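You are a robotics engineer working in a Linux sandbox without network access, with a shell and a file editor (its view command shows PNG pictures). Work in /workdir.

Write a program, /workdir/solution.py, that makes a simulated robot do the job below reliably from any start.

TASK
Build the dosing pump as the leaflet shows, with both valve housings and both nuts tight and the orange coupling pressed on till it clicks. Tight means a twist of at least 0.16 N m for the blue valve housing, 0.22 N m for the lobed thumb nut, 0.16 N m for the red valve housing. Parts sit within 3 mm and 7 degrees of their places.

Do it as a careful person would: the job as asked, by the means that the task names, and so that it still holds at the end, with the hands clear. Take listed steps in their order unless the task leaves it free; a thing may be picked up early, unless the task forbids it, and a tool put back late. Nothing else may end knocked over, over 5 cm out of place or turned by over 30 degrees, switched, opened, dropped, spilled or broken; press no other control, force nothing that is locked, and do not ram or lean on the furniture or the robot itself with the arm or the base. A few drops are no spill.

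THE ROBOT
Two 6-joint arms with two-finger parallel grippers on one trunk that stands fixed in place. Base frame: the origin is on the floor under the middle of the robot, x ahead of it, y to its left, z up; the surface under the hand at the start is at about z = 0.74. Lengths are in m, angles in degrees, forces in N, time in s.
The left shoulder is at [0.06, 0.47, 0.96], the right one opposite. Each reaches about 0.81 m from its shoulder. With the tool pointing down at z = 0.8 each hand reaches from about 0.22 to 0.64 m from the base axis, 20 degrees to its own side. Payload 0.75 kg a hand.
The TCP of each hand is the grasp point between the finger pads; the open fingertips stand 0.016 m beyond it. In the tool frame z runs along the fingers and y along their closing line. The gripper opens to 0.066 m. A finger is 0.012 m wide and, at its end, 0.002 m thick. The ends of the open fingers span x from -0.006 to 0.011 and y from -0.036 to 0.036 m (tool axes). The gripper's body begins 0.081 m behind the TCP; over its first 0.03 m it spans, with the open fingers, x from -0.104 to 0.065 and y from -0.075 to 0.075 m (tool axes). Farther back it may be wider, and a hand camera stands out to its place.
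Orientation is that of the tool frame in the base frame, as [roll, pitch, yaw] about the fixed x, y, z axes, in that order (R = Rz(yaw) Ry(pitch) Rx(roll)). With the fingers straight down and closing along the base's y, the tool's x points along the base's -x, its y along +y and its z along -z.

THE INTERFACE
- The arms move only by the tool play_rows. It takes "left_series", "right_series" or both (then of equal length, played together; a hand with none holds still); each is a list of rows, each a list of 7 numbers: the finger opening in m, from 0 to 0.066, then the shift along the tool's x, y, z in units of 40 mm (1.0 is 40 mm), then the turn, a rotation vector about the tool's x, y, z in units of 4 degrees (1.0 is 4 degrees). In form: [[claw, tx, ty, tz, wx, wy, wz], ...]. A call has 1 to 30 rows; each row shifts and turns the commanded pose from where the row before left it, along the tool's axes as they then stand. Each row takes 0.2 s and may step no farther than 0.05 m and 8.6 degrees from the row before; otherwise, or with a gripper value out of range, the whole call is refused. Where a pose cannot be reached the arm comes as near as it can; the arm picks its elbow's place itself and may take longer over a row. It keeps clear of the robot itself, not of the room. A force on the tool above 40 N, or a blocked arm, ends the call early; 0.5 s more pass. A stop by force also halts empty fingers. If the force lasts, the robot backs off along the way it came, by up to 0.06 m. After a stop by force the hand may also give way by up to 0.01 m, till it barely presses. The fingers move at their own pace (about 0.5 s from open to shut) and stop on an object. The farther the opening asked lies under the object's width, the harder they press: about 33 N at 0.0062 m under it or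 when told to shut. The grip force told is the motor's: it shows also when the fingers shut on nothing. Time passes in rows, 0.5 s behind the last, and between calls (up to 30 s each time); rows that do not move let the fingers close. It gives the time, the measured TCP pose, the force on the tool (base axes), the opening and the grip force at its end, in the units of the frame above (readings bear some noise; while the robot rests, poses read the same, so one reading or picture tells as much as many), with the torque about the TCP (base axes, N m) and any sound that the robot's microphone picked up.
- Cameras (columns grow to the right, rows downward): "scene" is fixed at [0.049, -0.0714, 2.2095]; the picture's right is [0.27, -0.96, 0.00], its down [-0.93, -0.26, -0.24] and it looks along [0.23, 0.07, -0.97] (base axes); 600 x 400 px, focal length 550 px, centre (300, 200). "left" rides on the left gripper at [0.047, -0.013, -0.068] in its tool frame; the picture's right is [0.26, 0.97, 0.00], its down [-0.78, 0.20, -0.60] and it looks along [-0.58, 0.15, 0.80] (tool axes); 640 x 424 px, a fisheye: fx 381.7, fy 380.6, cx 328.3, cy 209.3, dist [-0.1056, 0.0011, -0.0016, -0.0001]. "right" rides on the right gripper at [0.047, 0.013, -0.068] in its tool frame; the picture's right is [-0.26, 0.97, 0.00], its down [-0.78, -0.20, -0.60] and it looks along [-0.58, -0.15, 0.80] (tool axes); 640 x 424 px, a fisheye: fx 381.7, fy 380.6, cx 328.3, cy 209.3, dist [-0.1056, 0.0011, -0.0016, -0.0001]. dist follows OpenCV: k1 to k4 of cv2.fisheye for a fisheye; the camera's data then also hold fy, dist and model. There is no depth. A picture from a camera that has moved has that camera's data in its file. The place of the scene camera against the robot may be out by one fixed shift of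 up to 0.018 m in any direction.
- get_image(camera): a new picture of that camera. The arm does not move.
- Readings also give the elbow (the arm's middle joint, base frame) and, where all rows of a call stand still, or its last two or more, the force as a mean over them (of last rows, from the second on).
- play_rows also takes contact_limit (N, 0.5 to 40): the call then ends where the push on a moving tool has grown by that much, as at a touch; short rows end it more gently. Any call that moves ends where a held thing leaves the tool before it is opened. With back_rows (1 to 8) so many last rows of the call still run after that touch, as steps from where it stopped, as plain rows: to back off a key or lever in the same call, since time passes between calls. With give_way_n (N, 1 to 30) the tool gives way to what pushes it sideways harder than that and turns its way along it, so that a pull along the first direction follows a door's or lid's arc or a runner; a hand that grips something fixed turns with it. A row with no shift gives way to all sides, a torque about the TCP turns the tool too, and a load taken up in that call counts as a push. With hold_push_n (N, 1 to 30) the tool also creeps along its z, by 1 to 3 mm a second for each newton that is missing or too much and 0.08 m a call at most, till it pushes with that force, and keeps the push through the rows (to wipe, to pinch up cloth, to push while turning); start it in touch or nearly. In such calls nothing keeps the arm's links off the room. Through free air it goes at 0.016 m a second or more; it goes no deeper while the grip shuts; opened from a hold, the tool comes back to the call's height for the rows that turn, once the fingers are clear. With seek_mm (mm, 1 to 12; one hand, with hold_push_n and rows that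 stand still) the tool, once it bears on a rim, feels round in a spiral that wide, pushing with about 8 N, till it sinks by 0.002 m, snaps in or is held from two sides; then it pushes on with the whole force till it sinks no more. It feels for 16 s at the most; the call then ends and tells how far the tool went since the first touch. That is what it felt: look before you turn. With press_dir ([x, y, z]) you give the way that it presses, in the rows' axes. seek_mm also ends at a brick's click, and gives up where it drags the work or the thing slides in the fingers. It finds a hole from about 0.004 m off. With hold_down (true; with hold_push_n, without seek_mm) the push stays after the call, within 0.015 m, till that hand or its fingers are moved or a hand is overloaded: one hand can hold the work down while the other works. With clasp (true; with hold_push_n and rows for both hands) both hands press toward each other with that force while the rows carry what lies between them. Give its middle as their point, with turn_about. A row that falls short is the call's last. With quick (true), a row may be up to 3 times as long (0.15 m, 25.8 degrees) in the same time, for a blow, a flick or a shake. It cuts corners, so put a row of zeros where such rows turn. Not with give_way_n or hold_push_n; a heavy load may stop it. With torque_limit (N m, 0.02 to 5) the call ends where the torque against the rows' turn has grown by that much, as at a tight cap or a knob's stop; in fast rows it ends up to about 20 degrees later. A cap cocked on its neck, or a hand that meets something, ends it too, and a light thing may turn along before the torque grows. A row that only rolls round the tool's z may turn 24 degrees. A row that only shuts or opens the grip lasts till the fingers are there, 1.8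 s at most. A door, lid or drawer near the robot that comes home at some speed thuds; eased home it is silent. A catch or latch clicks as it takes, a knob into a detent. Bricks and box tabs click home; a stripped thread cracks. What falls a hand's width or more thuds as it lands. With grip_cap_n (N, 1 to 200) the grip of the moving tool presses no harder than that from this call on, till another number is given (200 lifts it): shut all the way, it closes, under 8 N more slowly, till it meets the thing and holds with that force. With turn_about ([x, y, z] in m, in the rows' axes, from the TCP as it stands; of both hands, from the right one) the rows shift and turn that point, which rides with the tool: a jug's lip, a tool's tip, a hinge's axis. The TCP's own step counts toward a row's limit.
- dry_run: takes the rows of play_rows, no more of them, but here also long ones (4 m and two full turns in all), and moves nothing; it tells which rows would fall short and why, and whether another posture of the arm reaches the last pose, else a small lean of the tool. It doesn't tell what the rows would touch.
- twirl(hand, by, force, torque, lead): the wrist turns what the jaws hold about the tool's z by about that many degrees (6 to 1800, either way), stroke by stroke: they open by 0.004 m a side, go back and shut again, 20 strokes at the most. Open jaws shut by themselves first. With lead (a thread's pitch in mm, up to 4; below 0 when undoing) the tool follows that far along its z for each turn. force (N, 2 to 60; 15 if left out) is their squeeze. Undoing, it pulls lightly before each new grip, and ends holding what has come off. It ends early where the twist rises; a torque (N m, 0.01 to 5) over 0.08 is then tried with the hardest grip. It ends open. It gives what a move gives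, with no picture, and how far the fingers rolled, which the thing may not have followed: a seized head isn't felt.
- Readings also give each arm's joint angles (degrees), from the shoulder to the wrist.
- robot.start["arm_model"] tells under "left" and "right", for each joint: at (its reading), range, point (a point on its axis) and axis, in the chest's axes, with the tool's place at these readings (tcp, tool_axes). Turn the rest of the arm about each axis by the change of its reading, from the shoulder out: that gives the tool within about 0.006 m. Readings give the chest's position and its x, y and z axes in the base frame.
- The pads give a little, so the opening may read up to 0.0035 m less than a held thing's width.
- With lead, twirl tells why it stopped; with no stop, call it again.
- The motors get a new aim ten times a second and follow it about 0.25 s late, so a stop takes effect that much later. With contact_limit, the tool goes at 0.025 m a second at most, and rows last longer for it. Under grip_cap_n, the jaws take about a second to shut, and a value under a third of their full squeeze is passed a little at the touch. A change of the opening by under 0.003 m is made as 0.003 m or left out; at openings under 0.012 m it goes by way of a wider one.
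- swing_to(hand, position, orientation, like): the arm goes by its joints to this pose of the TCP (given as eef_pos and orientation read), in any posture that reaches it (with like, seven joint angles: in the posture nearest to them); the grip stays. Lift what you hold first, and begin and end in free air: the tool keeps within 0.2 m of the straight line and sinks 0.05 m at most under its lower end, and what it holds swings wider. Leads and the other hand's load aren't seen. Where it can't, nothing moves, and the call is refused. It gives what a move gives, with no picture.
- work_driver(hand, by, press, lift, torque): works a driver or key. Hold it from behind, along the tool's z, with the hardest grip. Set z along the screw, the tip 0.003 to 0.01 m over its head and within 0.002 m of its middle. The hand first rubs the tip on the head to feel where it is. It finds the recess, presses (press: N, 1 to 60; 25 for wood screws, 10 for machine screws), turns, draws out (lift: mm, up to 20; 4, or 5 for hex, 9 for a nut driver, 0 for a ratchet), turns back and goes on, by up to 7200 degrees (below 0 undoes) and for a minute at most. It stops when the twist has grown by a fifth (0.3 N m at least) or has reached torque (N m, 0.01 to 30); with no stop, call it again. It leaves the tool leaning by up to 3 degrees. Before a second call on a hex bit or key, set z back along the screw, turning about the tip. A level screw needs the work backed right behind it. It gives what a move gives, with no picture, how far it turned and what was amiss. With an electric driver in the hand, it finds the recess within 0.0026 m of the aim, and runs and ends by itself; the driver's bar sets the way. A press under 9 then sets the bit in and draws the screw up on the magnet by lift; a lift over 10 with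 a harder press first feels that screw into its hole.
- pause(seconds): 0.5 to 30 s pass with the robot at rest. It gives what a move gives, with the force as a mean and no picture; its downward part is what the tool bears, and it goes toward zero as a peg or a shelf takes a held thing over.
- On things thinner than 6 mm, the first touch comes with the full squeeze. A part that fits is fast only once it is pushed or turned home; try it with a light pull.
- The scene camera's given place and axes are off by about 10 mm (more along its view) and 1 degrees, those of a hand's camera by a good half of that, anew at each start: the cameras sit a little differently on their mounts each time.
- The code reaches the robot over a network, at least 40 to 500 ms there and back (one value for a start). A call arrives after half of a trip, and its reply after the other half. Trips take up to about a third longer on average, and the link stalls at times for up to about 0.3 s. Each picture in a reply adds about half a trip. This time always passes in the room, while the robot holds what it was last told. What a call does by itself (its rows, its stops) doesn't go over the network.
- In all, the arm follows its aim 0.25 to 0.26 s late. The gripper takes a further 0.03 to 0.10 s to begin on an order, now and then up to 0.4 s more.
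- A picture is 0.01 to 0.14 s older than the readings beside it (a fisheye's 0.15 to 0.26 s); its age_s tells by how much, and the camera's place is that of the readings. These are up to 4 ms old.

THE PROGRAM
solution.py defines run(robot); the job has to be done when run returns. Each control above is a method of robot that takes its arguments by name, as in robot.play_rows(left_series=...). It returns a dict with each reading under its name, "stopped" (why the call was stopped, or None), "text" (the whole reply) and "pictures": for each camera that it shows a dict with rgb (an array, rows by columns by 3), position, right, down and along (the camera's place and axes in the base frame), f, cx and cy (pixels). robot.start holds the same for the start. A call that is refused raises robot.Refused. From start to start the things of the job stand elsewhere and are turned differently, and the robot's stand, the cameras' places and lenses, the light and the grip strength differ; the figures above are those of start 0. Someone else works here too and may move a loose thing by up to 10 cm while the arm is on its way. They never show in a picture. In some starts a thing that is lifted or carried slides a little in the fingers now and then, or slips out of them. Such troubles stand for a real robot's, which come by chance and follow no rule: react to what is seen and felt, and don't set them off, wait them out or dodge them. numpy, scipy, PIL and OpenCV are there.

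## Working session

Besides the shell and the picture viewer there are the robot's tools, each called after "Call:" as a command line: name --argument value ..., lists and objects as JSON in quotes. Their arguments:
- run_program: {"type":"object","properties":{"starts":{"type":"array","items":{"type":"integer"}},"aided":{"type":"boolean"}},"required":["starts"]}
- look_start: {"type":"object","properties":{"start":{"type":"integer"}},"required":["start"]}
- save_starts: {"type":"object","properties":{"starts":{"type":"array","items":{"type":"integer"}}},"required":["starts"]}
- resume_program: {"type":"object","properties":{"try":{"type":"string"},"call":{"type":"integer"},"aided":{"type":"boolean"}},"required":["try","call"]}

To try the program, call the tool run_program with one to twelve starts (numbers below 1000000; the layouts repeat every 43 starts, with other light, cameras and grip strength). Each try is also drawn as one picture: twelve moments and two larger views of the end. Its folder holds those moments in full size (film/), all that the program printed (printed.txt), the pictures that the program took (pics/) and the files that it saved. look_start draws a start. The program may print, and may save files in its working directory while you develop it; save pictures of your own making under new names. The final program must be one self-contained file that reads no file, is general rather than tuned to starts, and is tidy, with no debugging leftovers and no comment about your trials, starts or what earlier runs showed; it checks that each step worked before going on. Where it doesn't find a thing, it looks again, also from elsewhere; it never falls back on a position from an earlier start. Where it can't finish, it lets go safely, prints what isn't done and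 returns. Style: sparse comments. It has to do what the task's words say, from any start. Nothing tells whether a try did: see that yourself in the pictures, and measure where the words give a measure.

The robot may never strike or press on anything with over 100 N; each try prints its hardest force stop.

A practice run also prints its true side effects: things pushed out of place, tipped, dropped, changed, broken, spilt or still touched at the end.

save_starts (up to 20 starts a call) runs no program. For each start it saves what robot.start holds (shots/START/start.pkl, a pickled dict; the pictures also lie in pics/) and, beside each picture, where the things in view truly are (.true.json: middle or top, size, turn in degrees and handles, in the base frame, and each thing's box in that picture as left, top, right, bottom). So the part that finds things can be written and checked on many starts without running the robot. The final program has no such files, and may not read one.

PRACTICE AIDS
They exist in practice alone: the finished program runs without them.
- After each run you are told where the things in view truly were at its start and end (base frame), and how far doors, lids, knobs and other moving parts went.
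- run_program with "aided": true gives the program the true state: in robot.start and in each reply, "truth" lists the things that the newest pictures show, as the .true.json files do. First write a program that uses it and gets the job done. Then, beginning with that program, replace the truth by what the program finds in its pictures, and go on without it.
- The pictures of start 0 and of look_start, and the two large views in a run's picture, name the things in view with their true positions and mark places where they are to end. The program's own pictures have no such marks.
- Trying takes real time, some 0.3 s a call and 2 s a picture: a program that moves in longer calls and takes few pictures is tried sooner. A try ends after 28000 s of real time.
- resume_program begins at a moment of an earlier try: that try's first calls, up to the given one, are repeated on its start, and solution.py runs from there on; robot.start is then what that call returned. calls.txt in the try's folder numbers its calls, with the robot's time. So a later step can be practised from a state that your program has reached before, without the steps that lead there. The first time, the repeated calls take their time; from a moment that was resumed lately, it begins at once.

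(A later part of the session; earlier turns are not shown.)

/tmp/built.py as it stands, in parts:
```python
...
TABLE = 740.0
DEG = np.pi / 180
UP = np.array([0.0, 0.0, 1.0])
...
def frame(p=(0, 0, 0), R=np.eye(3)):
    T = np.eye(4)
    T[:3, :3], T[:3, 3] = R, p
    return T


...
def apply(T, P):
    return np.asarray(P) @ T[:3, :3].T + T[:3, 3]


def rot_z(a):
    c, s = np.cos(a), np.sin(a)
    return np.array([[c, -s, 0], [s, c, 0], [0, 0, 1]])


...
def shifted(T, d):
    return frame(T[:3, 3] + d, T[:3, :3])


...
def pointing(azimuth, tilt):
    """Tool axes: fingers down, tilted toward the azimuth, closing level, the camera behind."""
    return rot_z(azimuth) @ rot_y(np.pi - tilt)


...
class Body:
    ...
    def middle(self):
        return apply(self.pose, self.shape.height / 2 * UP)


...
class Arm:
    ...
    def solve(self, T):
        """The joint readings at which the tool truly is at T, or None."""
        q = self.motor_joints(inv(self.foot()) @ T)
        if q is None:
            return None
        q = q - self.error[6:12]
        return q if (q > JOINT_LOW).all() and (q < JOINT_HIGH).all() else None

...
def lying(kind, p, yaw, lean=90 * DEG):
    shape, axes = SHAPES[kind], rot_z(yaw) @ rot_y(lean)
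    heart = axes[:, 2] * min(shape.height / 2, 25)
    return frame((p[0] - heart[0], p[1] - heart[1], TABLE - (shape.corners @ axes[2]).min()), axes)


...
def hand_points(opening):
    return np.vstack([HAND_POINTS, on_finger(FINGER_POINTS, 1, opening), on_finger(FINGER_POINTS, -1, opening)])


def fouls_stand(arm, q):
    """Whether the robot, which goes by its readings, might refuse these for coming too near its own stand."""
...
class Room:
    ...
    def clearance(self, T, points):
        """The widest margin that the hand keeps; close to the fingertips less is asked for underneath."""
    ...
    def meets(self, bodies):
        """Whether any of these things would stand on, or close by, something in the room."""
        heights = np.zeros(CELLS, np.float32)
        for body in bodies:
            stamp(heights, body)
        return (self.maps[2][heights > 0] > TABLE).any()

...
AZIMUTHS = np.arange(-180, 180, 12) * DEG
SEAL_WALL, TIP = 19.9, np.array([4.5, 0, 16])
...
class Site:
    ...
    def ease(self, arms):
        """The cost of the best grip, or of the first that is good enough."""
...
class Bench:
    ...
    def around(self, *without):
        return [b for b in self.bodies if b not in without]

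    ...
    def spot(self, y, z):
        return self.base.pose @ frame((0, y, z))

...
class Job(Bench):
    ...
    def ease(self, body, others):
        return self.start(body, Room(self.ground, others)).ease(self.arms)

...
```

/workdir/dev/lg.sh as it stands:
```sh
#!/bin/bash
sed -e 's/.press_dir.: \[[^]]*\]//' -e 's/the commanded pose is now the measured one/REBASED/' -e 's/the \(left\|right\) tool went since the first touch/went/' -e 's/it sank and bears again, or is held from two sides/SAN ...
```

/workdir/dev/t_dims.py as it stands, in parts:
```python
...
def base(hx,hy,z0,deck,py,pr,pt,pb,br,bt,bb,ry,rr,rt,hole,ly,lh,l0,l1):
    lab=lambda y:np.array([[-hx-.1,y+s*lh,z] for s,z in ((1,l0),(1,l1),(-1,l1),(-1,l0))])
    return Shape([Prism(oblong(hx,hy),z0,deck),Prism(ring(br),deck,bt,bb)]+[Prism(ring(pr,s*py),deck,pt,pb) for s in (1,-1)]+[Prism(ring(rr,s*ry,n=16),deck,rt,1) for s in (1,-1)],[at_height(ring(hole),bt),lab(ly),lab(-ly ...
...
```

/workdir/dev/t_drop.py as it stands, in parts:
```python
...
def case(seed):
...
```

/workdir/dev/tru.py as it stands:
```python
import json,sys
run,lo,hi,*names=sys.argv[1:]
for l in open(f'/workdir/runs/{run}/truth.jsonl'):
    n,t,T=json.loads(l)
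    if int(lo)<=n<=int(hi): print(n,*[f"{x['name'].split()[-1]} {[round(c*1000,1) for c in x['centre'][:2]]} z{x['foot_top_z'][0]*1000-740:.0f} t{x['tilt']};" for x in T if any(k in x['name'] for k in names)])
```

```bash
cd /workdir; python3 dev/tru.py 065_start291 218 266 cage ball seat | cut -c1-220; python3 dev/tru.py 065_start291 272 312 blue | head -8;  dev/lg.sh 065_start302 150 | awk '$1>=590 && $1<=640' | grep -v ">>" | head -20; dev/lg.sh 065_start299 150 | awk '$1>=775 && $1<=830' | grep -v ">>" | head -30
```

```text
218 seat [430.0, -48.0] z33 t0; ball [430.0, -49.0] z46 t17; cage [430.0, -49.0] z50 t0; seat [430.0, -252.0] z33 t0; ball [430.0, -252.0] z46 t11; cage [429.0, -252.0] z50 t0;
223 seat [430.0, -48.0] z33 t0; ball [430.0, -48.0] z46 t17; cage [430.0, -48.0] z50 t0; seat [430.0, -252.0] z33 t0; ball [430.0, -252.0] z46 t11; cage [429.0, -252.0] z50 t0;
227 seat [430.0, -48.0] z33 t0; ball [430.0, -48.0] z46 t17; cage [430.0, -48.0] z50 t0; seat [430.0, -252.0] z33 t0; ball [430.0, -252.0] z46 t11; cage [429.0, -252.0] z50 t0;
230 seat [430.0, -48.0] z33 t0; ball [430.0, -48.0] z46 t17; cage [430.0, -48.0] z50 t0; seat [430.0, -252.0] z33 t0; ball [430.0, -252.0] z46 t11; cage [429.0, -252.0] z50 t0;
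237 seat [430.0, -48.0] z33 t0; ball [430.0, -48.0] z46 t17; cage [430.0, -48.0] z50 t0; seat [430.0, -252.0] z33 t0; ball [430.0, -252.0] z46 t11; cage [429.0, -252.0] z50 t0;
243 seat [430.0, -48.0] z33 t0; ball [430.0, -48.0] z46 t17; cage [429.0, -48.0] z50 t0; seat [430.0, -252.0] z33 t0; ball [430.0, -252.0] z46 t11; cage [429.0, -252.0] z50 t0;
246 seat [430.0, -48.0] z33 t0; ball [430.0, -48.0] z46 t15; cage [429.0, -49.0] z76 t0; seat [430.0, -252.0] z33 t0; ball [430.0, -252.0] z46 t11; cage [429.0, -252.0] z50 t0;
249 seat [430.0, -48.0] z33 t0; ball [430.0, -48.0] z46 t15; cage [432.0, -48.0] z83 t1; seat [430.0, -252.0] z33 t0; ball [430.0, -252.0] z46 t11; cage [429.0, -252.0] z50 t0;
261 seat [430.0, -48.0] z33 t1; ball [431.0, -49.0] z45 t21; cage [431.0, -49.0] z51 t0; seat [430.0, -252.0] z33 t0; ball [430.0, -252.0] z46 t11; cage [429.0, -252.0] z50 t0;
266 seat [430.0, -48.0] z33 t0; ball [430.0, -48.0] z45 t21; cage [430.0, -48.0] z50 t0; seat [430.0, -252.0] z33 t0; ball [430.0, -252.0] z46 t11; cage [429.0, -252.0] z50 t0;
272 housing [438.0, 206.0] z0 t0;
279 housing [437.0, 206.0] z0 t0;
281 housing [442.0, 205.0] z0 t0;
293 housing [443.0, 204.0] z0 t0;
296 housing [443.0, 204.0] z0 t0;
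302 housing [443.0, 204.0] z0 t0;
305 housing [443.0, 204.0] z0 t0;
308 housing [443.0, 204.0] z0 t0;
 590 MOVE red right cost 8.5 at [351. 122. 774.] to [526. -96. 775.]
 596   look red support 0.57 patch 0.78 [ 0.9 -0.3] tilt 22 [65. 57. 41. -4. 59.  5.]
 602   approach 7 [-0.   1.4  1.8  0.2 -0.1 -0.2] [-5.3 -8.9  1.9]
 604   shut 41.4 22.5 [ 1.2 -0.2] [-0.1  0.5  9.8]
 606 FORCED SLIP red row 2 of 6 [354. 124. 764.]
 607   hold 50.4 n 335 support 0.51 [ 9.1  0.5 22.5] [-0.3 -1.2  0.1] est lean 1.4 foot [353.8 123.2 739.7]
 607   short 0
 611   FELL over its place
 616   base support 0.79 n 684 [0.2 0.4 0.2] z 0.4 yaw 0.3
 616   gauge red support 0.12 [0.2 0.7 5.3] z 40.3 own 0.00
 620   base support 0.70 n 743 [ 0.7 -0.  -0.7] z -0.3 yaw 0.4
 620   gauge red support 0.13 [0.1 0.1 0.3] z 35.3 own 0.00
 623   base support 0.71 n 634 [-0.6 -0.4  0.4] z 0.1 yaw 0.3
 623   gauge red support 0.14 [ 0.8  0.4 10.4] z 45.4 own 0.00
 623 TROUBLE the red housing is not in its place
 626   base support 0.65 n 664 [-0.1  0.   0.2] z 0.3 yaw 0.9
 626   gauge cage support 0.81 [-0.2 -0.3  1.1] z 50.4 own 0.88
 629   found red 1 [355. 110. 761.] score 0.81
 776   approach 6 [-0.2 -0.7  0.3  0.   0.3 -0.3] [ 2.  -0.8  2.7]
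 778   shut 41.9 16.8 [-0.5 -0.1] [4.2 0.4 9.3]
 781   hold 41.8 n 298 support 0.91 [-0. -0.  0.] [ 0. -0. -0.] est lean 0.5 foot [343.8 194.3 766.5]
 781   short 0
 784   hold 41.8 n 298 support 0.66 [  8.    0.4 -10.9] [ 0.  13.4 -0. ] est lean 13.2 foot [459.8 -59.7 814.4]
 784   jump [ 0.  -3.4] support 0.44 favour -0.28
 784   base support 0.39 n 110 [-0.4  0.  -0.2] z 0.4 yaw -2.9
 787   base support 0.76 n 847 [ 0.3 -1.6 -0.7] z -0.0 yaw -3.0
 790   hold 41.8 n 298 support 0.25 [ 1.  -0.   0.4] [ 0.   0.3 -0. ] est lean 0.1 foot [454.3 -72.3 802.9]
 791 TROUBLE the barrel has slid in the fingers
 796   hold 41.8 n 298 support 0.32 [-0.   0.4  0.1] [ 0.  -0.1  0. ] est lean 0.4 foot [342.9  84.7 768.1]
 796   bare -1.00 of 0
 800   approach 5 [-0.9  1.9 -6.9  0.3  0.1  0.2] [-2.8  1.8 11.8]
 801   touch off [ 1.2 -1.6  7.8] tilt [-0.2 -0.2 -0.3] F [ 1.5 -7.   6.9] t 1183.2
 803 TROUBLE the place for the barrel is not free
 808   hold 41.8 n 298 support 0.72 [-8.5 -0.2 13.7] [  0.1 -15.7  -0. ] est lean 16.2 foot [324.4 179.4 768.5]
 808   bare -1.00 of 0
 810   approach 3 [10.8 -1.3 -1.6  0.8 -9.1  0.1] [-5.   4.2 17.2]
 811   touch off [-10.4   1.    2.5] tilt [-0.7  8.8 -0.4] F [-1.1 -0.2  4.5] t 1200.8
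 822   base support 0.79 n 1440 [-0.   0.3  0.6] z 0.5 yaw -2.7
 822   gauge seal support 0.43 [-0.2 -0.7  3.3] z 31.3 own 0.29
 822 MOVE barrel left cost 7.8 at [332. 189. 777.] to [455. -70. 777.]
 828   look barrel support 0.77 patch 0.52 [-2.9  1.1] tilt 37 [ -64.   26.  103.   39.   70. -134.]
```

```bash
cd /workdir/dev; cp -r ../src ../src_065; cat > t_push.py <<'E'
from t_drop import *
def pc(arm,T,room,points,rise):
    if T[2,2]>-0.35: return np.inf
    low=arm.solve(T); high=None if low is None else arm.solve(shifted(T,rise*UP))
    if high is None or apply(T,points)[:,2].min()<TABLE+1.5: return np.inf
    kept=room.clearance(T,points)
    return np.inf if kept<3 or fouls_stand(arm,low) else 22/kept
def pushes(job,body):
    room,rest,points=job.room(),job.room(body),hand_points(0); P=apply(body.pose,body.shape.corners)-body.middle; out=[]
    for a in np.arange(0,360,22.5):
        way=rot_z(a*DEG)[:,0]; tip=body.middle+way*((P@way).min()-10)
        for size in (35,70):
            there=Body(body.kind,shifted(body.pose,size*way))
            if rest.meets([there]): continue
            best=(np.inf,)
            for arm,az,tilt,spin in product(job.arms,AZIMUTHS,np.arange(10)*7.2*DEG,(0,90,-90)):
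                axes=pointing(az,tilt)@rot_z(spin*DEG); T=frame(tip-axes@TIP,axes)
                c=pc(arm,T,room,points,25)
                if c<np.inf: c+=pc(arm,shifted(T,(size+8)*way),rest,points,25)
                if c<best[0]: best=(round(c,1),arm.name,round(az/DEG),round(tilt/DEG),spin)
            if best[0]<np.inf:
                out.append((a,size,best,round(job.ease(there,job.around(body)),1)))
    return out
def extra(k):
    if k=='291':
        job=Run('065_start291').job(362); b=[b for b in job.loose if b.kind=='blue'][0]; b.pose=lying('blue',(634,22),-171*DEG)
    if k=='292':
        job=Run('065_start292').job(1023); job.loose=[b for b in job.loose if b.kind!='spacer']; b=Body('spacer',lying('spacer',(525,-195),112*DEG)); job.loose.append(b); job.fitted.append(Body('spacer',job.spot(-48.1,128)))
    if k=='232':
        job=Run('063_start232').job(1390); job.loose=[b for b in job.loose if b.kind!='nut']; b=Body('nut',lying('nut',(624,4),0.3,np.pi)); job.loose.append(b)
    return k,b.kind,job,b
if __name__=='__main__':
  for s in sys.argv[1:]:
    name,kind,job,b=extra(s[1:]) if s[0]=='x' else case(int(s)); t0=time.time(); o=pushes(job,b)
    print(s,kind,b.middle.round(),job.base.middle.round(),len(o),sorted(o,key=lambda o:o[3])[:3],'%.0fs'%(time.time()-t0),flush=True)
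E
export OMP_NUM_THREADS=1 OPENBLAS_NUM_THREADS=1; (python3 t_push.py 38 188 194 21 x291 > /tmp/d0.txt 2>&1 & python3 t_push.py 177 235 353 x292 x232 > /tmp/d1.txt 2>&1; wait); cat /tmp/d0.txt /tmp/d1.txt | sed 's/np.float64//g'
```

```text
38 gland [537. -60. 762.] [481.  -0. 815.] 1 [((90.0), 35, (7.2, 'right', 96, 58, 0), inf)] 3s
188 red [646.  46. 761.] [ 434. -149.  815.] 5 [((0.0), 35, (4.0, 'left', -24, 50, 90), inf), ((22.5), 35, (5.6, 'left', -48, 50, 0), inf), ((45.0), 35, (5.6, 'left', -24, 50, 0), inf)] 2s
194 coupling [489. -58. 751.] [431. -51. 814.] 0 [] 4s
21 sleeve [467. -48. 751.] [420. -49. 816.] 0 [] 3s
x291 blue [634.  22. 761.] [ 431. -149.  814.] 0 [] 1s
177 gland [679. -10. 759.] [479.   3. 816.] 0 [] 2s
235 gland [707.  20. 762.] [479.   3. 816.] 0 [] 1s
353 sleeve [ 769. -249.  751.] [533. -49. 816.] 0 [] 2s
x292 spacer [ 525. -195.  750.] [ 479. -153.  815.] 0 [] 4s
x232 nut [624.   4. 752.] [479.  49. 815.] 0 [] 3s
```

```bash
cd /workdir; python3 dev/final.py; wc -l solution.py; python3 -m py_compile solution.py && echo ok; diff -rq src src_065; ls; diff solution.py sol_064.py | wc -l
```

```text
unused in outline {'step', 'eye'}
2476 lines
2475 solution.py
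ok
__pycache__
dev
pics
runs
shots
sol_064.py
solution.py
src
src_034
src_041
src_049
src_054
src_055
src_060
src_064
src_065
start0
96
```

```bash
cd /workdir; diff sol_064.py solution.py; grep -n "open(\|pickle\|imwrite\|truth\|np.save\|import " solution.py
```

```text
6a7
> from types import SimpleNamespace
957c958
<         self.gone = min(self.share, self.clear, mat[inside].mean()) > 0.93 and view.scale(body.middle) < 0.9
---
>         self.gone = self.share > 0.7 and self.own < 0.12 and mat[inside].mean() > 0.6 and view.scale(body.middle) < 0.9
1028a1030,1031
>     poses += [b.pose for view in views for _, b in guesses(view, body.kind)
>               if length(b.middle - body.middle) < 100 and all(apart(b, other) for other in others)]
1352c1355,1357
<     return frame(body.pose[:3, 3]) if body.kind == 'nut' and lean(body.pose) < 0.5 else body.pose
---
>     if body.kind != 'nut' or is_lying(body.pose):
>         return body.pose
>     return frame(body.pose[:3, 3], rot_y(np.pi * (body.pose[2, 2] < 0)))
1474a1480,1496
> def rough_grip(arms, body, room):
>     """The best way to get the fingers round a thing at all, though it may turn in them."""
>     options = []
>     for opening in (OPEN, 48, 36):
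>         points = hand_points(opening)
>         for arm, azimuth, tilt, roll in product(arms, AZIMUTHS, np.arange(-3, 10) * 7.2 * DEG, (0, 0.3, -0.3)):
>             axes, middle = pointing(azimuth, tilt) @ rot([roll, 0, 0]), pad(body.kind, tilt)
>             T = frame(body.middle - axes @ middle, axes)
>             rise = max(TABLE + 2 - apply(T, points)[:, 2].min(), 0)
>             T, skew = shifted(T, rise * UP), np.sin(2 * np.arccos(axes[:, 1] @ body.pose[:3, 2]))
>             cost = pose_cost(arm, T, room, points, hover(body.kind, body.pose)) + 6 * skew ** 2 + rise + 5 * abs(roll)
>             cost += 3 * sum(other is arm and length(rotvec(axes @ tried.T)) < 0.6 for other, tried in body.tried)
>             if cost < np.inf and rise < 6:
>                 options.append(SimpleNamespace(cost=cost, arm=arm, grip=inv(plain(body)) @ T, pad=middle, opening=opening))
>     return min(options, key=lambda move: move.cost, default=None)
> 
> 
1735c1757
<         views = list(self.glances(arm, arm.look(), body, known)) if arm else []
---
>         views = list(self.glances(arm, self.look(arm), body, known)) if arm else []
1752c1774
<             views.append(arm.look())
---
>             views.append(self.look(arm))
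1821d1842
<         self.loose = [b for b in self.loose if b not in self.strays]
1822a1844
>             self.loose = [b for b in self.loose if b not in self.strays]
1936a1959,1974
>     def shed(self, arm):
>         """Lets the held thing go just above an open place, where it is to be looked for."""
>         body, room = arm.held, Room(self.ground, self.around(arm.held) + self.taken)
>         spots, points = list(islice(free_spots(room, body, body.middle, [arm.side]), 8)), laden(arm, OPEN)
>         for tilt, p in product(sorted(TILTS, key=lambda tilt: abs(tilt - arm.tilt)), spots):
>             T = frame(R=pointing(heading(p - arm.shoulder[:2]), tilt))
>             T[:3, 3] = np.r_[p - Body(body.kind, T @ arm.grasp).middle[:2], TABLE + 3 - apply(T, points)[:, 2].min()]
>             if pose_cost(arm, T, room, points, 25) < 12:
>                 self.go(arm, shifted(T, 25 * UP))
>                 arm.approach(T, arm.grasp[:3, 3], 2.5)
>                 body.pose = arm.pose @ arm.grasp
>                 self.let_go(arm, body)
>                 arm.rise(hover(body.kind, body.pose))
>                 return self.strays.append(body)
>         raise Trouble(f'no room to put the {NAMES[body.kind]} down')
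> 
1938d1975
<         """Sets the held thing down, or at least lets it go just above an open place."""
1944,1954c1981,1993
<         for p, tilt in product(islice(free_spots(room, body, body.middle, [arm.side]), 8), TILTS[::2]):
<             T = frame(np.r_[p, 0], pointing(heading(p - arm.shoulder[:2]), tilt))
<             T = shifted(T, (TABLE + 3 - apply(T, laden(arm, arm.opening))[:, 2].min()) * UP)
<             if pose_cost(arm, T, room, hand_points(OPEN), 25) < 30:
<                 self.go(arm, shifted(T, 25 * UP))
<                 arm.approach(T, arm.grasp[:3, 3], 2.5)
<                 body.pose = arm.pose @ arm.grasp
<                 self.let_go(arm, body)
<                 arm.rise(40)
<                 return self.lose(body)
<         raise Trouble(f'no room to put the {NAMES[body.kind]} down')
---
>         self.shed(arm)
> 
>     def snatch(self, body):
>         """Takes a thing that no proper grip reaches as it comes, to an open place; tells whether there was a way."""
>         move = rough_grip(self.arms, body, self.room())
>         if move:
>             self.get_round(body, move, move.opening)
>             move.arm.grip(0, grip_cap_n=GRIPS[body.kind][2])
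>             move.arm.held, move.arm.grasp = body, inv(move.arm.pose) @ body.pose
>             move.arm.rise(25)
>             self.shed(move.arm)
>             self.find_strays()
>         return move is not None
2124c2163,2165
<                 if not (self.make_way(body) or self.unblock(sites[j], [body], lambda site: site.scarcity(self.arms))):
---
>                 if not (self.make_way(body) or self.unblock(sites[j], [body], lambda site: site.scarcity(self.arms))
>                         or self.snatch(body)):
>                     self.strays.append(body)
2:import time
3:from contextlib import suppress
4:from copy import copy
5:from functools import cached_property
6:from itertools import islice, product, takewhile
7:from types import SimpleNamespace
9:import cv2
10:import numpy as np
11:from scipy import ndimage
12:from scipy.optimize import linear_sum_assignment
13:from scipy.spatial.transform import Rotation
```

```bash
cd /workdir; sed -n 1,620p solution.py
```

```text
"""Builds the dosing pump. Lengths are in mm and angles in radians, except in the robot's calls."""
import time
from contextlib import suppress
from copy import copy
from functools import cached_property
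from itertools import islice, product, takewhile
from types import SimpleNamespace

import cv2
import numpy as np
from scipy import ndimage
from scipy.optimize import linear_sum_assignment
from scipy.spatial.transform import Rotation

TABLE = 740.0
DEG = np.pi / 180
UP = np.array([0.0, 0.0, 1.0])


class Trouble(Exception):
    """A step that did not work out."""


# ---------------------------------------------------------------- geometry

def frame(p=(0, 0, 0), R=np.eye(3)):
    T = np.eye(4)
    T[:3, :3], T[:3, 3] = R, p
    return T


def inv(T):
    return frame(-T[:3, :3].T @ T[:3, 3], T[:3, :3].T)


def apply(T, P):
    return np.asarray(P) @ T[:3, :3].T + T[:3, 3]


def rot_z(a):
    c, s = np.cos(a), np.sin(a)
    return np.array([[c, -s, 0], [s, c, 0], [0, 0, 1]])


def rot_y(a):
    c, s = np.cos(a), np.sin(a)
    return np.array([[c, 0, s], [0, 1, 0], [-s, 0, c]])


def rot(v):
    return cv2.Rodrigues(np.array(v, float))[0]


def rotvec(R):
    return Rotation.from_matrix(R).as_rotvec()


def nudged(T, x):
    """T shifted by x[:3] and turned by x[3:] about its own origin, both in the outer axes."""
    return frame(T[:3, 3] + x[:3], rot(x[3:]) @ T[:3, :3])


def shifted(T, d):
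    return frame(T[:3, 3] + d, T[:3, :3])


def swung(T, centre, angle):
    """T turned about the upright through centre."""
    return frame(centre, rot_z(angle)) @ frame(-centre) @ T


def gap(A, B):
    """The nudge that takes A to B."""
    return np.r_[B[:3, 3] - A[:3, 3], rotvec(B[:3, :3] @ A[:3, :3].T)]


def front(items):
    return items[0]


def length(v):
    return np.linalg.norm(v, axis=-1)


def unit(v):
    return v / (length(v)[..., None] + 1e-12)


def cross(a, b):
    return a[..., [1, 2, 0]] * b[..., [2, 0, 1]] - a[..., [2, 0, 1]] * b[..., [1, 2, 0]]


def wrap(a):
    return (a + np.pi) % (2 * np.pi) - np.pi


def lean(T):
    return np.arccos(np.clip(T[2, 2], -1, 1))


def is_lying(T):
    return abs(T[2, 2]) < 0.5


def heading(v):
    return np.arctan2(v[1], v[0])


def pointing(azimuth, tilt):
    """Tool axes: fingers down, tilted toward the azimuth, closing level, the camera behind."""
    return rot_z(azimuth) @ rot_y(np.pi - tilt)


def spread(shift, turn):
    return np.r_[np.ones(3) * shift, np.ones(3) * turn * DEG]


# ---------------------------------------------------------------- shapes

def ring(r, y=0.0, lobes=0.0, n=40):
    a = np.arange(n) * 2 * np.pi / n
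    r = r + lobes * np.cos(5 * a)
    return np.c_[r * np.cos(a), y + r * np.sin(a)]


def oblong(x, y):
    return np.array([[x, y], [-x, y], [-x, -y], [x, -y]], float)


def at_height(poly, z):
    return np.c_[poly, np.full(len(poly), float(z))]


class Prism:
    def __init__(self, poly, z0, z1, bevel=0.3):
        self.poly, self.z0, self.z1, self.bevel = poly, z0, z1, bevel
        along = unit(np.roll(poly, -1, 0) - poly)
        self.normal = np.c_[along[:, 1], -along[:, 0]]
        self.offset = (self.normal * poly).sum(1)
        self.outward = unit(self.normal + np.roll(self.normal, 1, 0))
        self.corners = np.vstack([at_height(poly, z0), at_height(poly, z1)])

    def edges(self, eye):
        front = self.normal @ eye[:2] > self.offset
        out = []
        for z, bevel, whole in ((self.z0 + 0.3, 0.3, eye[2] < self.z0), (self.z1 - self.bevel, self.bevel, eye[2] > self.z1)):
            p = at_height(self.poly - bevel * self.outward, z)
            out.append(np.stack([p, np.roll(p, -1, 0)], 1)[front | whole])
        if self.z1 - self.z0 < 4.5:
            return out[1:]
        limb = self.poly[front != np.roll(front, 1)]
        return out + [np.stack([at_height(limb, self.z0 + 1), at_height(limb, self.z1 - 1)], 1)]

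    def hides(self, eye, P, margin):
        normal = np.vstack([at_height(self.normal, 0), UP, -UP])
        room = np.r_[self.offset, self.z1, -self.z0] + margin - P @ normal.T
        rate = (eye - P) @ normal.T
        t = room / np.where(abs(rate) < 1e-9, 1e-9, rate)
        return np.where(rate < 0, t, 0).max(1).clip(0) < np.where(rate >= 0, t, 1).min(1).clip(None, 1)


class Shape:
    """Upright prisms, with the rims of holes and other marks as closed lines."""

    def __init__(self, prisms, marks=(), ball=0.0):
        self.prisms, self.marks, self.ball = prisms, list(marks), ball
        self.corners = np.vstack([p.corners for p in prisms])
        self.height = self.corners[:, 2].max()
        self.radius = length(self.corners[:, :2]).max()
        self.area = cv2.contourArea(cv2.convexHull(np.float32(self.corners @ rot_y(0.5)[:2].T)))

    def edges(self, eye):
        if self.ball:
            d = eye - self.ball * UP
            rim = at_height(ring(self.ball), 0) @ (rot_z(heading(d)) @ rot_y(np.arccos(unit(d)[2]))).T
            rim += self.ball * UP
            return np.stack([rim, np.roll(rim, -1, 0)], 1)
        out = [e for p in self.prisms for e in p.edges(eye)]
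        return np.vstack(out + [np.stack([m, np.roll(m, -1, 0)], 1) for m in self.marks])

    def hides(self, eye, P, margin):
        return np.any([p.hides(eye, P, margin) for p in self.prisms], 0)

    def outline(self, eye, step):
        """Points and directions along the edges that show from the eye."""
        P, along = sample(self.edges(eye), step)
        if self.ball:
            return P, along
        seen = ~self.hides(eye, P + 1.5 * unit(eye - P), -0.3)
        return P[seen], along[seen]


def sample(edges, step):
    d = edges[:, 1] - edges[:, 0]
    size = length(d)
    end = np.cumsum(size)
    s = np.arange(step / 2, end[-1], step)
    i = np.searchsorted(end, s)
    return edges[i, 1] - d[i] * ((end[i] - s) / size[i])[:, None], unit(d[i])


def turned(*steps, bores=(0, 0)):
    """A round shape from its steps (radius, bottom, top, bevel), and the bores in its top and its foot."""
    prisms = [Prism(ring(r), *rest) for r, *rest in steps]
    return Shape(prisms, [at_height(ring(r), z) for r, z in zip(bores, (prisms[-1].z1, 0)) if r])


def label(y):
    return np.array([[-30.1, y + s * 18.3, z] for s, z in ((1, 5.3), (1, 24), (-1, 24), (-1, 5.3))])


PORT_Y, ROD_Y, DECK, PORT_TOP, BOSS_TOP, ROD_TOP, WEB_Y = 102.4, 48.1, 27.0, 40.3, 42.0, 149.3, 37.0

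SHAPES = {
    'base': Shape([Prism(oblong(30, 128.3), 3.5, DECK), Prism(ring(16.7), DECK, BOSS_TOP, 1)]
                  + [Prism(ring(15.8, s * PORT_Y), DECK, PORT_TOP, 1) for s in (1, -1)]
                  + [Prism(ring(3.8, s * ROD_Y, n=16), DECK, ROD_TOP, 1) for s in (1, -1)],
                  [at_height(ring(5.5), BOSS_TOP), label(104.8), label(-104.8)]),
    'boss': turned((16.7, 0, BOSS_TOP - DECK)),
    'seat': turned((12.2, 0, 16.2), (8.6, 15.8, 20.4), bores=(0, 4.8)),
    'bore': turned((5, 2.2, 3)),
    'ball': Shape([Prism(ring(5), 0, 16), Prism(ring(7.7), 4, 12)], ball=7.9),
    'cage': turned((12.1, 0, 23.3), bores=(4.2, 9.1)),
    'blue': turned((20.9, 0, 44.7), (17.6, 47, 50.4), bores=(0, 17.3)),
    'red': turned((20.9, 0, 44.7), (17.6, 47, 50.4), (5, 50.4, 68), bores=(0, 17.3)),
    'seal': turned((22.5, 0, 7.5, 0.4), bores=(17.2, 0)),
    'barrel': turned((21.5, 0, 74.5), bores=(17.7, 17.7)),
    'piston': turned((16.7, 0, 19), (5.8, 19, 119.5), (4.2, 119.5, 131)),
    'gland': turned((16.5, 0, 7.7), (21.8, 7.7, 15.7), (11.8, 15.7, 34.2), bores=(6.2, 6.2)),
    'yoke': Shape([Prism(oblong(21.2, 64.2), 0, 10)],
                  [at_height(ring(r, y), 10) for r, y in ((12.4, 0), (4.5, ROD_Y), (4.5, -ROD_Y))]),
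    'web': Shape([Prism(oblong(21.2, 50), 0, 10)]),
    'spacer': turned((10.1, 0, 11.3), bores=(4.6, 4.6)),
    'nut': Shape([Prism(ring(8.6), 0, 12.5), Prism(ring(15.3, lobes=1.4), 12.5, 24, 0.5)], [at_height(ring(4.5), 0)]),
    'sleeve': turned((11, 0, 22.2), bores=(6.4, 6.4)),
    'coupling': turned((11, 0, 12), (6.9, 12, 18.2), (11, 18.2, 26.3, 1), bores=(0, 4.7)),
}

# A finger in tool axes, with y counted outward from its tip, as two convex pieces.
FINGER = [np.array([[x, y, z] for z, xs, ys in piece for x in xs for y in ys], float) for piece in (
    ((16, (-1, 10), (0, 1.5)), (-42, (-26, 21), (3, 21))),
    ((-42, (-26, 21), (3, 21)), (-50, (-31, 27), (3.5, 23)), (-62, (-33, 27), (4, 25)), (-80, (-26, 20), (5, 25))))]


def on_finger(P, side, opening):
    return (P + [0, opening / 2, 0]) * [1, side, 1]


class Body:
    def __init__(self, kind, pose, shape=None):
        self.kind, self.pose, self.shape = kind, pose, shape or SHAPES[kind]
        self.score, self.turned, self.tight, self.tried = 0.0, 0.0, False, []

    @property
    def middle(self):
        return apply(self.pose, self.shape.height / 2 * UP)


def joined(base, parts):
    """One shape for the base and the parts that stand on it."""
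    prisms, marks = list(base.shape.prisms), list(base.shape.marks)
    for part in parts:
        p = apply(inv(base.pose), part.pose[:3, 3])
        prisms += [Prism(q.poly + p[:2], q.z0 + p[2], q.z1 + p[2], q.bevel) for q in part.shape.prisms]
        marks += [mark + p for mark in part.shape.marks]
    return Shape(prisms, marks)


# ---------------------------------------------------------------- pictures

def against_mat(rgb):
    """Log redness, blueness and brightness, each relative to the green mat near by."""
    log = np.log(cv2.GaussianBlur(rgb.astype(np.float32), (0, 0), 0.8) + 8)
    full = np.dstack([log[..., 0] - log[..., 1], log[..., 2] - log[..., 1], log[..., 1]])
    small = full[::4, ::4]
    u, v, w = small.transpose(2, 0, 1)
    green = (u < -0.1) & (u > -0.6) & (v < 0.12) & (v > -0.4) & (w > 3.9) & (u + v < -0.2)
    if green.sum() < 50:
        return full - np.float32([-0.3, -0.07, 5.1])
    usual = np.median(small[green], 0)
    mat = cv2.erode(np.float32(green & (length(small[..., :2] - usual[:2]) < 0.07)), np.ones((3, 3)))[..., None]
    both = np.dstack([small * mat, mat])
    near, far = cv2.GaussianBlur(both, (0, 0), 5), cv2.GaussianBlur(both, (0, 0), 18)
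    wide = (far[..., :3] + 1e-3 * usual) / (far[..., 3:] + 1e-3)
    local = (near[..., :3] + 0.02 * wide) / (near[..., 3:] + 0.02)
    return full - cv2.resize(np.float32(local), rgb.shape[1::-1])


def colours(rgb):
    u, v, w = against_mat(rgb).transpose(2, 0, 1)
    warm, dark = (u > 0.15) & (v < -0.2), (w < -0.85) & (abs(u - 0.2) < 0.3) & (abs(v - 0.15) < 0.3)
    greyish = (u < 0.5) & (v > -0.15) & (v < 0.33) & ~dark
    return {'mat': (np.hypot(u, v) < 0.075) & (w > -0.85),
            'red': (u > 0.7) & (v > -0.3),
            'orange': warm & (u > 0.65) & (v < -0.3),
            'yellow': warm & (u <= 0.65),
            'blue': (v > 0.36) & (u < 0.08),
            'teal': (u < -0.2) & (abs(v) < 0.2),
            'dark': dark,
            'pale': (u > 0.065) & greyish,
            'clear': (u > 0.02) & (u + v > 0.06) & greyish}


class View:
    """A hand camera's picture with the readings that go with it."""

    def __init__(self, arm, picture):
        self.arm, self.joints, self.opening = arm, arm.joints, arm.opening
        self.read = camera_frame(picture) @ inv(arm.mount)
        self.f = np.array([picture['f'], picture['fy']])
        self.centre = np.array([picture['cx'], picture['cy']])
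        self.dist = np.r_[np.asarray(picture['dist'])[::-1], 1]
        self.rgb = picture['rgb']
        self.size = np.array(self.rgb.shape[1::-1])
        soft = cv2.GaussianBlur(self.rgb.astype(np.float32), (0, 0), 0.6)
        self.image = soft @ np.float32([[1 / 3, 1.8, 0], [1 / 3, -1.8, -1.8], [1 / 3, 0, 1.8]])
        self.colour = colours(self.rgb)
        self.settle()

    def locate(self):
        self.tool = self.arm.true_pose(self.read, self.joints)
        self.pose = self.tool @ self.arm.camera()
        self.eye = self.pose[:3, 3]

    def moved(self, tool):
        """The view as it would be from another pose of the tool, to tell what would show."""
        other = copy(self)
        other.pose = tool @ self.arm.camera()
        other.eye = other.pose[:3, 3]
        return other

    def settle(self):
        """Takes over the arm's present calibration."""
        self.locate()
        hidden = np.zeros(self.rgb.shape[:2], np.uint8)
        for side in (1, -1):
            for piece in FINGER:
                self.paint(hidden, apply(self.tool, on_finger(piece, side, self.opening)), bent=True)
        grow = 7 if self.arm.calibrated else 41
        self.hidden = cv2.dilate(hidden, np.ones((grow, grow), np.uint8)) > 0
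        self.hidden |= ~self.within(np.mgrid[:self.size[0], :self.size[1]].T, 2)

    def cover(self, bodies):
        for body in bodies:
            for prism in body.shape.prisms:
                P = apply(body.pose, prism.corners)
                if self.within(self.project(P)).any():
                    self.paint(self.hidden.view(np.uint8), P, bent=len(P) == 8)

    def project(self, P):
        Q = (P - self.eye) @ self.pose[:3, :3]
        r = length(Q[..., :2]) + 1e-9
        angle = np.minimum(np.arctan2(r, Q[..., 2]), 1.45)
        return Q[..., :2] * (angle * np.polyval(self.dist, angle ** 2) / r)[..., None] * self.f + self.centre

    def ground(self, uv, z):
        m = (np.asarray(uv, float) - self.centre) / self.f
        angle = bent = length(m) + 1e-9
        for _ in range(8):
            angle = bent / np.polyval(self.dist, angle ** 2)
        ray = np.concatenate([m * (np.sin(angle) / bent)[..., None], np.cos(angle)[..., None]], -1)
        ray = ray @ self.pose[:3, :3].T
        return self.eye + ray * ((z - self.eye[2]) / np.minimum(ray[..., 2], -0.05))[..., None]

    def paint(self, mask, P, origin=(0, 0), bent=False):
        if bent:
            P = (P[:, None, None] + (P[:, None] - P[:, None, None]) * np.linspace(0, 0.5, 3)[:, None]).reshape(-1, 3)
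        cv2.fillConvexPoly(mask, cv2.convexHull(np.int32((self.project(P) - origin) * 8)), 1, shift=3)

    def pick(self, mask, uv):
        i = np.clip(np.round(uv).astype(int), 0, self.size - 1)
        return mask[i[..., 1], i[..., 0]]

    def within(self, uv, border=5):
        return ((uv > border) & (uv < self.size - border)).all(-1) & (length((uv - self.centre) / self.f) < 0.88)

    def scale(self, p):
        """Millimetres per pixel at a point."""
        return length(p - self.eye) / self.f[0]

    def shows(self, P, others=()):
        uv = self.project(P)
        seen = self.within(uv) & ~self.pick(self.hidden, uv)
        for body in others:
            to = body.middle - self.eye
            near = length(cross(unit(P - self.eye), to)) < np.hypot(body.shape.radius, body.shape.height / 2) + 2
            near &= seen
            if near.any():
                back = inv(body.pose)
                eye, Q = apply(back, self.eye), apply(back, P[near])
                seen[near] = ~body.shape.hides(eye, Q + 2.5 * unit(eye - Q), 0.7)
        return seen

    @cached_property
    def to_edges(self):
        """For each of eight directions, how far each pixel is from an edge that runs across it."""
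        soft = cv2.GaussianBlur(self.image, (0, 0), 0.7)
        dx, dy = (cv2.Sobel(soft, -1, *order, scale=0.25) for order in ((1, 0), (0, 1)))
        ways = np.float32([(np.cos(a), np.sin(a)) for a in np.arange(8) * np.pi / 8])
        slopes = np.array([length(c * dx + s * dy) for c, s in ways])
        least, out = np.maximum(0.85 * slopes.max(0), 8), []
        for slope, way in zip(slopes, ways):
            beside = np.maximum(*(ndimage.shift(slope, sign * way[::-1], order=1) for sign in (1, -1)))
            out.append(cv2.distanceTransform(np.uint8(slope < np.maximum(least, beside)), cv2.DIST_L2, 3))
        return np.array(out)

    def across(self, P, along):
        """The normals in the picture of lines through these points."""
        return unit(self.project(P + 0.1 * along) - self.project(P))[:, ::-1] * [1, -1]

    def nearness(self, uv, normal, width):
        """How near each pixel is to an edge with that normal; neutral where the view is blocked."""
        way = np.round(np.arctan2(normal[:, 1], normal[:, 0]) * 8 / np.pi).astype(int) % 8
        u, v = np.clip(np.round(uv).astype(int), 0, self.size - 1).transpose(2, 0, 1)
        return np.where(self.hidden[v, u], 0.3, np.exp(-0.5 * (self.to_edges[way, v, u] / width) ** 2))

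    def seek_edges(self, P, along, reach):
        """For each point, the normal of its line in the picture, the nearest edge on it and its strength."""
        uv, normal = self.project(P), self.across(P, along)
        tangent = normal[:, ::-1] * [-1, 1]
        t = np.arange(-reach - 1.5, reach + 1.51, 0.5)
        profile = 0
        for aside in (-0.8, 0, 0.8):
            p = np.float32((uv + aside * tangent)[:, None] + t[:, None] * normal[:, None])
            profile = profile + cv2.remap(self.image, p[..., 0], p[..., 1], cv2.INTER_LINEAR) / 3
        slope, t = length(profile[:, 4:] - profile[:, :-4]), t[3:-3]
        peak = (slope[:, 1:-1] >= slope[:, :-2]) & (slope[:, 1:-1] > slope[:, 2:])
        worth = np.sqrt(slope[:, 1:-1]) * peak * np.exp(-0.7 * (t / reach) ** 2)
        i, j = np.arange(len(P)), worth.argmax(1)
        a, b, c = slope[i, j], slope[i, j + 1], slope[i, j + 2]
        off = t[j] + np.clip(0.25 * (a - c) / np.minimum(a - 2 * b + c, -1e-6), -0.5, 0.5)
        return normal, uv + off[:, None] * normal, b * peak[i, j]


def camera_frame(picture):
    u, _, v = np.linalg.svd(np.array([picture['right'], picture['down'], picture['along']]).T)
    return frame(np.array(picture['position']) * 1000, u @ v)


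class Sight:
    """The edges of one thing as found in one picture."""

    def __init__(self, view, pose, P, along, reach):
        self.view, self.expected = view, len(P)
        self.P, self.along, self.normal, self.found = P, along, P[:, :2], P[:, :2]
        if len(P):
            normal, found, strength = view.seek_edges(apply(pose, P), along @ pose[:3, :3].T, reach)
            good = strength > 7
            self.P, self.along, self.normal, self.found = P[good], along[good], normal[good], found[good]
        self.weight = np.ones(len(self.P))

    @classmethod
    def of(cls, view, body, reach, others=()):
        P, along = body.shape.outline(apply(inv(body.pose), view.eye), 3 * view.scale(body.middle))
        seen = view.shows(apply(body.pose, P), [b for b in others if b is not body])
        return cls(view, body.pose, P[seen], along[seen], reach)

    def miss(self, pose):
        return ((self.view.project(apply(pose, self.P)) - self.found) * self.normal).sum(1)

    def reweigh(self, pose, width):
        self.weight = 1 / (1 + (self.miss(pose) / width) ** 2) ** 2

    def support(self, pose):
        return (abs(self.miss(pose)) < 1.0).sum() / max(self.expected, 30)

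    def equations(self, pose):
        """Normal equations for a nudge of the thing."""
        P = apply(pose, self.P)
        uv = self.view.project(P + 0.05 * np.vstack([np.zeros(3), np.eye(3)])[:, None])
        slope = ((uv[1:] - uv[0]) * self.normal).sum(-1).T / 0.05
        J = np.hstack([slope, cross(P - pose[:3, 3], slope)])
        weighted = J.T * self.weight
        return weighted @ J, -weighted @ ((uv[0] - self.found) * self.normal).sum(1)


class Traced:
    """A thing's outline just as one picture shows it, free of the model's small faults."""

    def __init__(self, view, body, others):
        sight, self.height = Sight.of(view, body, 3, others), body.shape.height
        miss = sight.miss(body.pose)
        across = at_height(sight.normal, 0) @ view.pose[:3, :3].T @ body.pose[:3, :3]
        sight.P = sight.P + across
        P = sight.P - across * (1 + miss / (sight.miss(body.pose) - miss))[:, None]
        self.P, self.along = P[abs(miss) < 2.5], sight.along[abs(miss) < 2.5]

    def outline(self, eye, step):
        return self.P, self.along


def scan(view, body, others, spins, slides, width):
    """The poses, out of so many turns and a grid of slides, in which the thing's outline best meets the edges."""
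    P, along = body.shape.outline(apply(inv(body.pose), view.eye), 5 * view.scale(body.middle))
    P, along = apply(body.pose, P), along @ body.pose[:3, :3].T
    seen = np.flatnonzero(view.shows(P, others))
    if len(seen) < 10:
        return []
    P, along, flat = P[seen[::len(seen) // 250 + 1]], along[seen[::len(seen) // 250 + 1]], slides.reshape(-1, 3)
    score = np.array([view.nearness(view.project(apply(spin, P) + flat[:, None]),
                                    view.across(apply(spin, P), along @ spin[:3, :3].T), width).mean(1) for spin in spins])
    score = score.reshape(len(spins), *slides.shape[:2])
    peaks = np.flatnonzero(score == ndimage.maximum_filter(score, (3, 5, 5)))
    return [shifted(spins[i // len(flat)] @ body.pose, flat[i % len(flat)])
            for i in peaks[np.argsort(-score.flat[peaks])][:5]]


def fit(views, body, doubt, others=(), reaches=(6, 3, 2), hinge=None):
    """Moves the body onto its edges; doubt says how far it may be off along and about the hinge's axes."""
    start, A = body.pose, np.eye(6)
    if hinge is not None:
        A[:3, 3:] = cross(np.eye(3), hinge[:3, 3] - start[:3, 3]).T
        A = np.kron(np.eye(2), hinge[:3, :3].T) @ A
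    prior = A.T @ np.diag(1 / doubt ** 2) @ A
    for reach in reaches:
        sights = [Sight.of(view, body, reach, others) for view in views]
        for width in (reach, reach / 2, reach / 2.5):
            H, b = prior.copy(), prior @ gap(body.pose, start)
            for sight in sights:
                sight.reweigh(body.pose, width)
                dH, db = sight.equations(body.pose)
                trust = 1 / (1 + len(sight.P) / 60)
                H, b = H + trust * dH, b + trust * db
            body.pose = nudged(body.pose, np.linalg.solve(H, b))
    return sights


def match(view, body, others, doubt, span, turns=(0,)):
    """Seeks the thing within span of its pose; tells how well its edges agree, how many do, and its pose."""
    others, scale = [b for b in others if b is not body], view.scale(body.middle)

    def settled(pose, reaches):
        probe = Body(body.kind, pose, body.shape)
        sight = fit([view], probe, doubt, others, reaches)[0]
        moved = gap(body.pose, probe.pose)
        cost = 0.003 * length(moved[:2]) + (body.kind == 'base') * abs(moved[5]) * 22 / np.sqrt(len(sight.P) + 1)
        return sight.support(probe.pose) - cost, len(sight.P), probe.pose

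    step = max(2.5 * scale, span / 14)
    line = np.arange(-int(span / step), int(span / step) + 1) * step
    poses = scan(view, body, others, [swung(np.eye(4), body.middle, a) for a in turns],
                 np.array([[(x, y, 0) for y in line] for x in line]), max(2.0, 0.6 * step / scale))
    best = max((settled(pose, (6, 4, 2.5)) for pose in [body.pose] + poses), key=front)
    steps = 1.4 * np.array([(1, 0, 0), (-1, 0, 0), (0, 1, 0), (0, -1, 0)])
    return max([best] + [settled(shifted(best[2], step), (3, 2.5)) for step in steps], key=front)


def favour(view, body, others, stay, pose):
    """How much better the outline meets the edges in another pose, going by the points that tell the two apart."""
    P, along = body.shape.outline(apply(inv(stay), view.eye), 3 * view.scale(body.middle))

    def edges(T):
        Q = apply(T, P)
        uv, normal = view.project(Q), view.across(Q, along @ T[:3, :3].T)
        return uv, normal, view.shows(Q, others), view.nearness(uv[None], normal, 1.5)[0]

    (uv, normal, seen, near), (uv1, _, seen1, near1) = edges(stay), edges(pose)
    telling = seen & seen1 & (abs(((uv1 - uv) * normal).sum(1)) > 2.5)
    return (near1 - near)[telling].sum() / (telling.sum() + 20)


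def track(view, body, others, hinge, most):
    """How well a held thing shows, and its pose: as before, unless telling edges show that it slid or tipped."""
    def settled(pose, doubt):
        probe = Body(body.kind, pose, body.shape)
        return fit([view], probe, np.array(doubt), others, (5, 3, 2.5), hinge)[0].support(probe.pose), probe.pose

    tips = body.kind != 'ball'
    support, stay = settled(body.pose, [0.2, 0.3, 0.4, 0.003, 0.01, 0.003])
    spins = [hinge @ frame(R=rot_y(tip * DEG)) @ inv(hinge) for tip in (range(-24, 25, 2) if tips else [0])]
    poses = scan(view, body, others, spins, np.arange(4, -most, -1.0)[:, None, None] * UP, 2.5)
    found = [settled(pose, [0.4, 0.3, 2, 0.004, 0.05 if tips else 0.004, 0.004]) for pose in poses]
    moved = [(favour(view, body, others, stay, pose), s, pose) for s, pose in found if s > support]
    return max([(0.33, support, stay)] + moved, key=front)[1:]


# ---------------------------------------------------------------- arms

UPPER_ARM, FOREARM, HAND = np.array([59.55, 0, 300.0]), 300.0, 200.0
JOINT_LOW = np.array([-170, -95, 20, -150, 12, -168]) * DEG
JOINT_HIGH = np.array([170, 67.5, 165, 150, 122, 168]) * DEG
FRICTION = np.array([0.12, 1.0, 0.4, 0.1, 0.2, 0.15]) * DEG
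STIR = np.array([0.05, 0.1, 0.13, 0.2, 0.15, 0.2]) * DEG
# How far the camera's mount, the joints' zeros and the arm's foot may be off.
ARM_DOUBT = np.r_[spread(7, 0.5), np.array([0.6, 0.6, 0.6, 1.5, 1.5, 3]) * DEG, spread(5, 0.5)]
OPEN, SHOULDER = 66.0, np.eye(6)[1]
# How far the shoulder gives way for each mm that the arm reaches out.
SAG = 0.003 * DEG * SHOULDER
# The joints' stiffness in N mm per radian, and that of the whole arm against an upward push in N per mm.
JOINT_SPRING, STIFFNESS = np.array([140, 200, 300, 100, 160, 100]) * 1e3, 0.7


class Arm:
    def __init__(self, robot, name):
        self.robot, self.name = robot, name
        self.side = 1 if name == 'left' else -1
        start = robot.start
        self.shoulder = (np.array(start['arm_model'][name]['point'][1]) + start['chest position']) * 1000
        self.error, self.calibrated, self.mount = np.zeros(18), False, None
        self.lag = np.zeros(6)
        self.asked, self.held, self.grasp, self.first_grasp, self.traced, self.seen = OPEN, None, None, None, None, 0.0
        self.note(start)

    def note(self, reply):
        self.reply = reply
        axes = Rotation.from_euler('xyz', reply[self.name + '_orientation'], degrees=True).as_matrix()
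        self.read = frame(np.array(reply[self.name + '_eef_pos']) * 1000, axes)
        signs = np.array([-self.side, 1, 1, -self.side, 1, -self.side])
        self.joints = np.array(reply[self.name + '_joint angles'])[[0, 1, 3, 4, 5, 6]] * signs * DEG
        fine = self.motor_joints(self.read)
        if fine is not None and abs(fine - self.joints).max() < 0.3 * DEG:
            self.joints = fine
        self.opening = reply[self.name + '_grip_width'] * 1000
        self.force, self.moment = np.array(reply[self.name + '_wrist_force']), np.array(reply[self.name + '_moment'])
        return reply

    @property
    def pose(self):
        return self.true_pose(self.read, self.joints)
```

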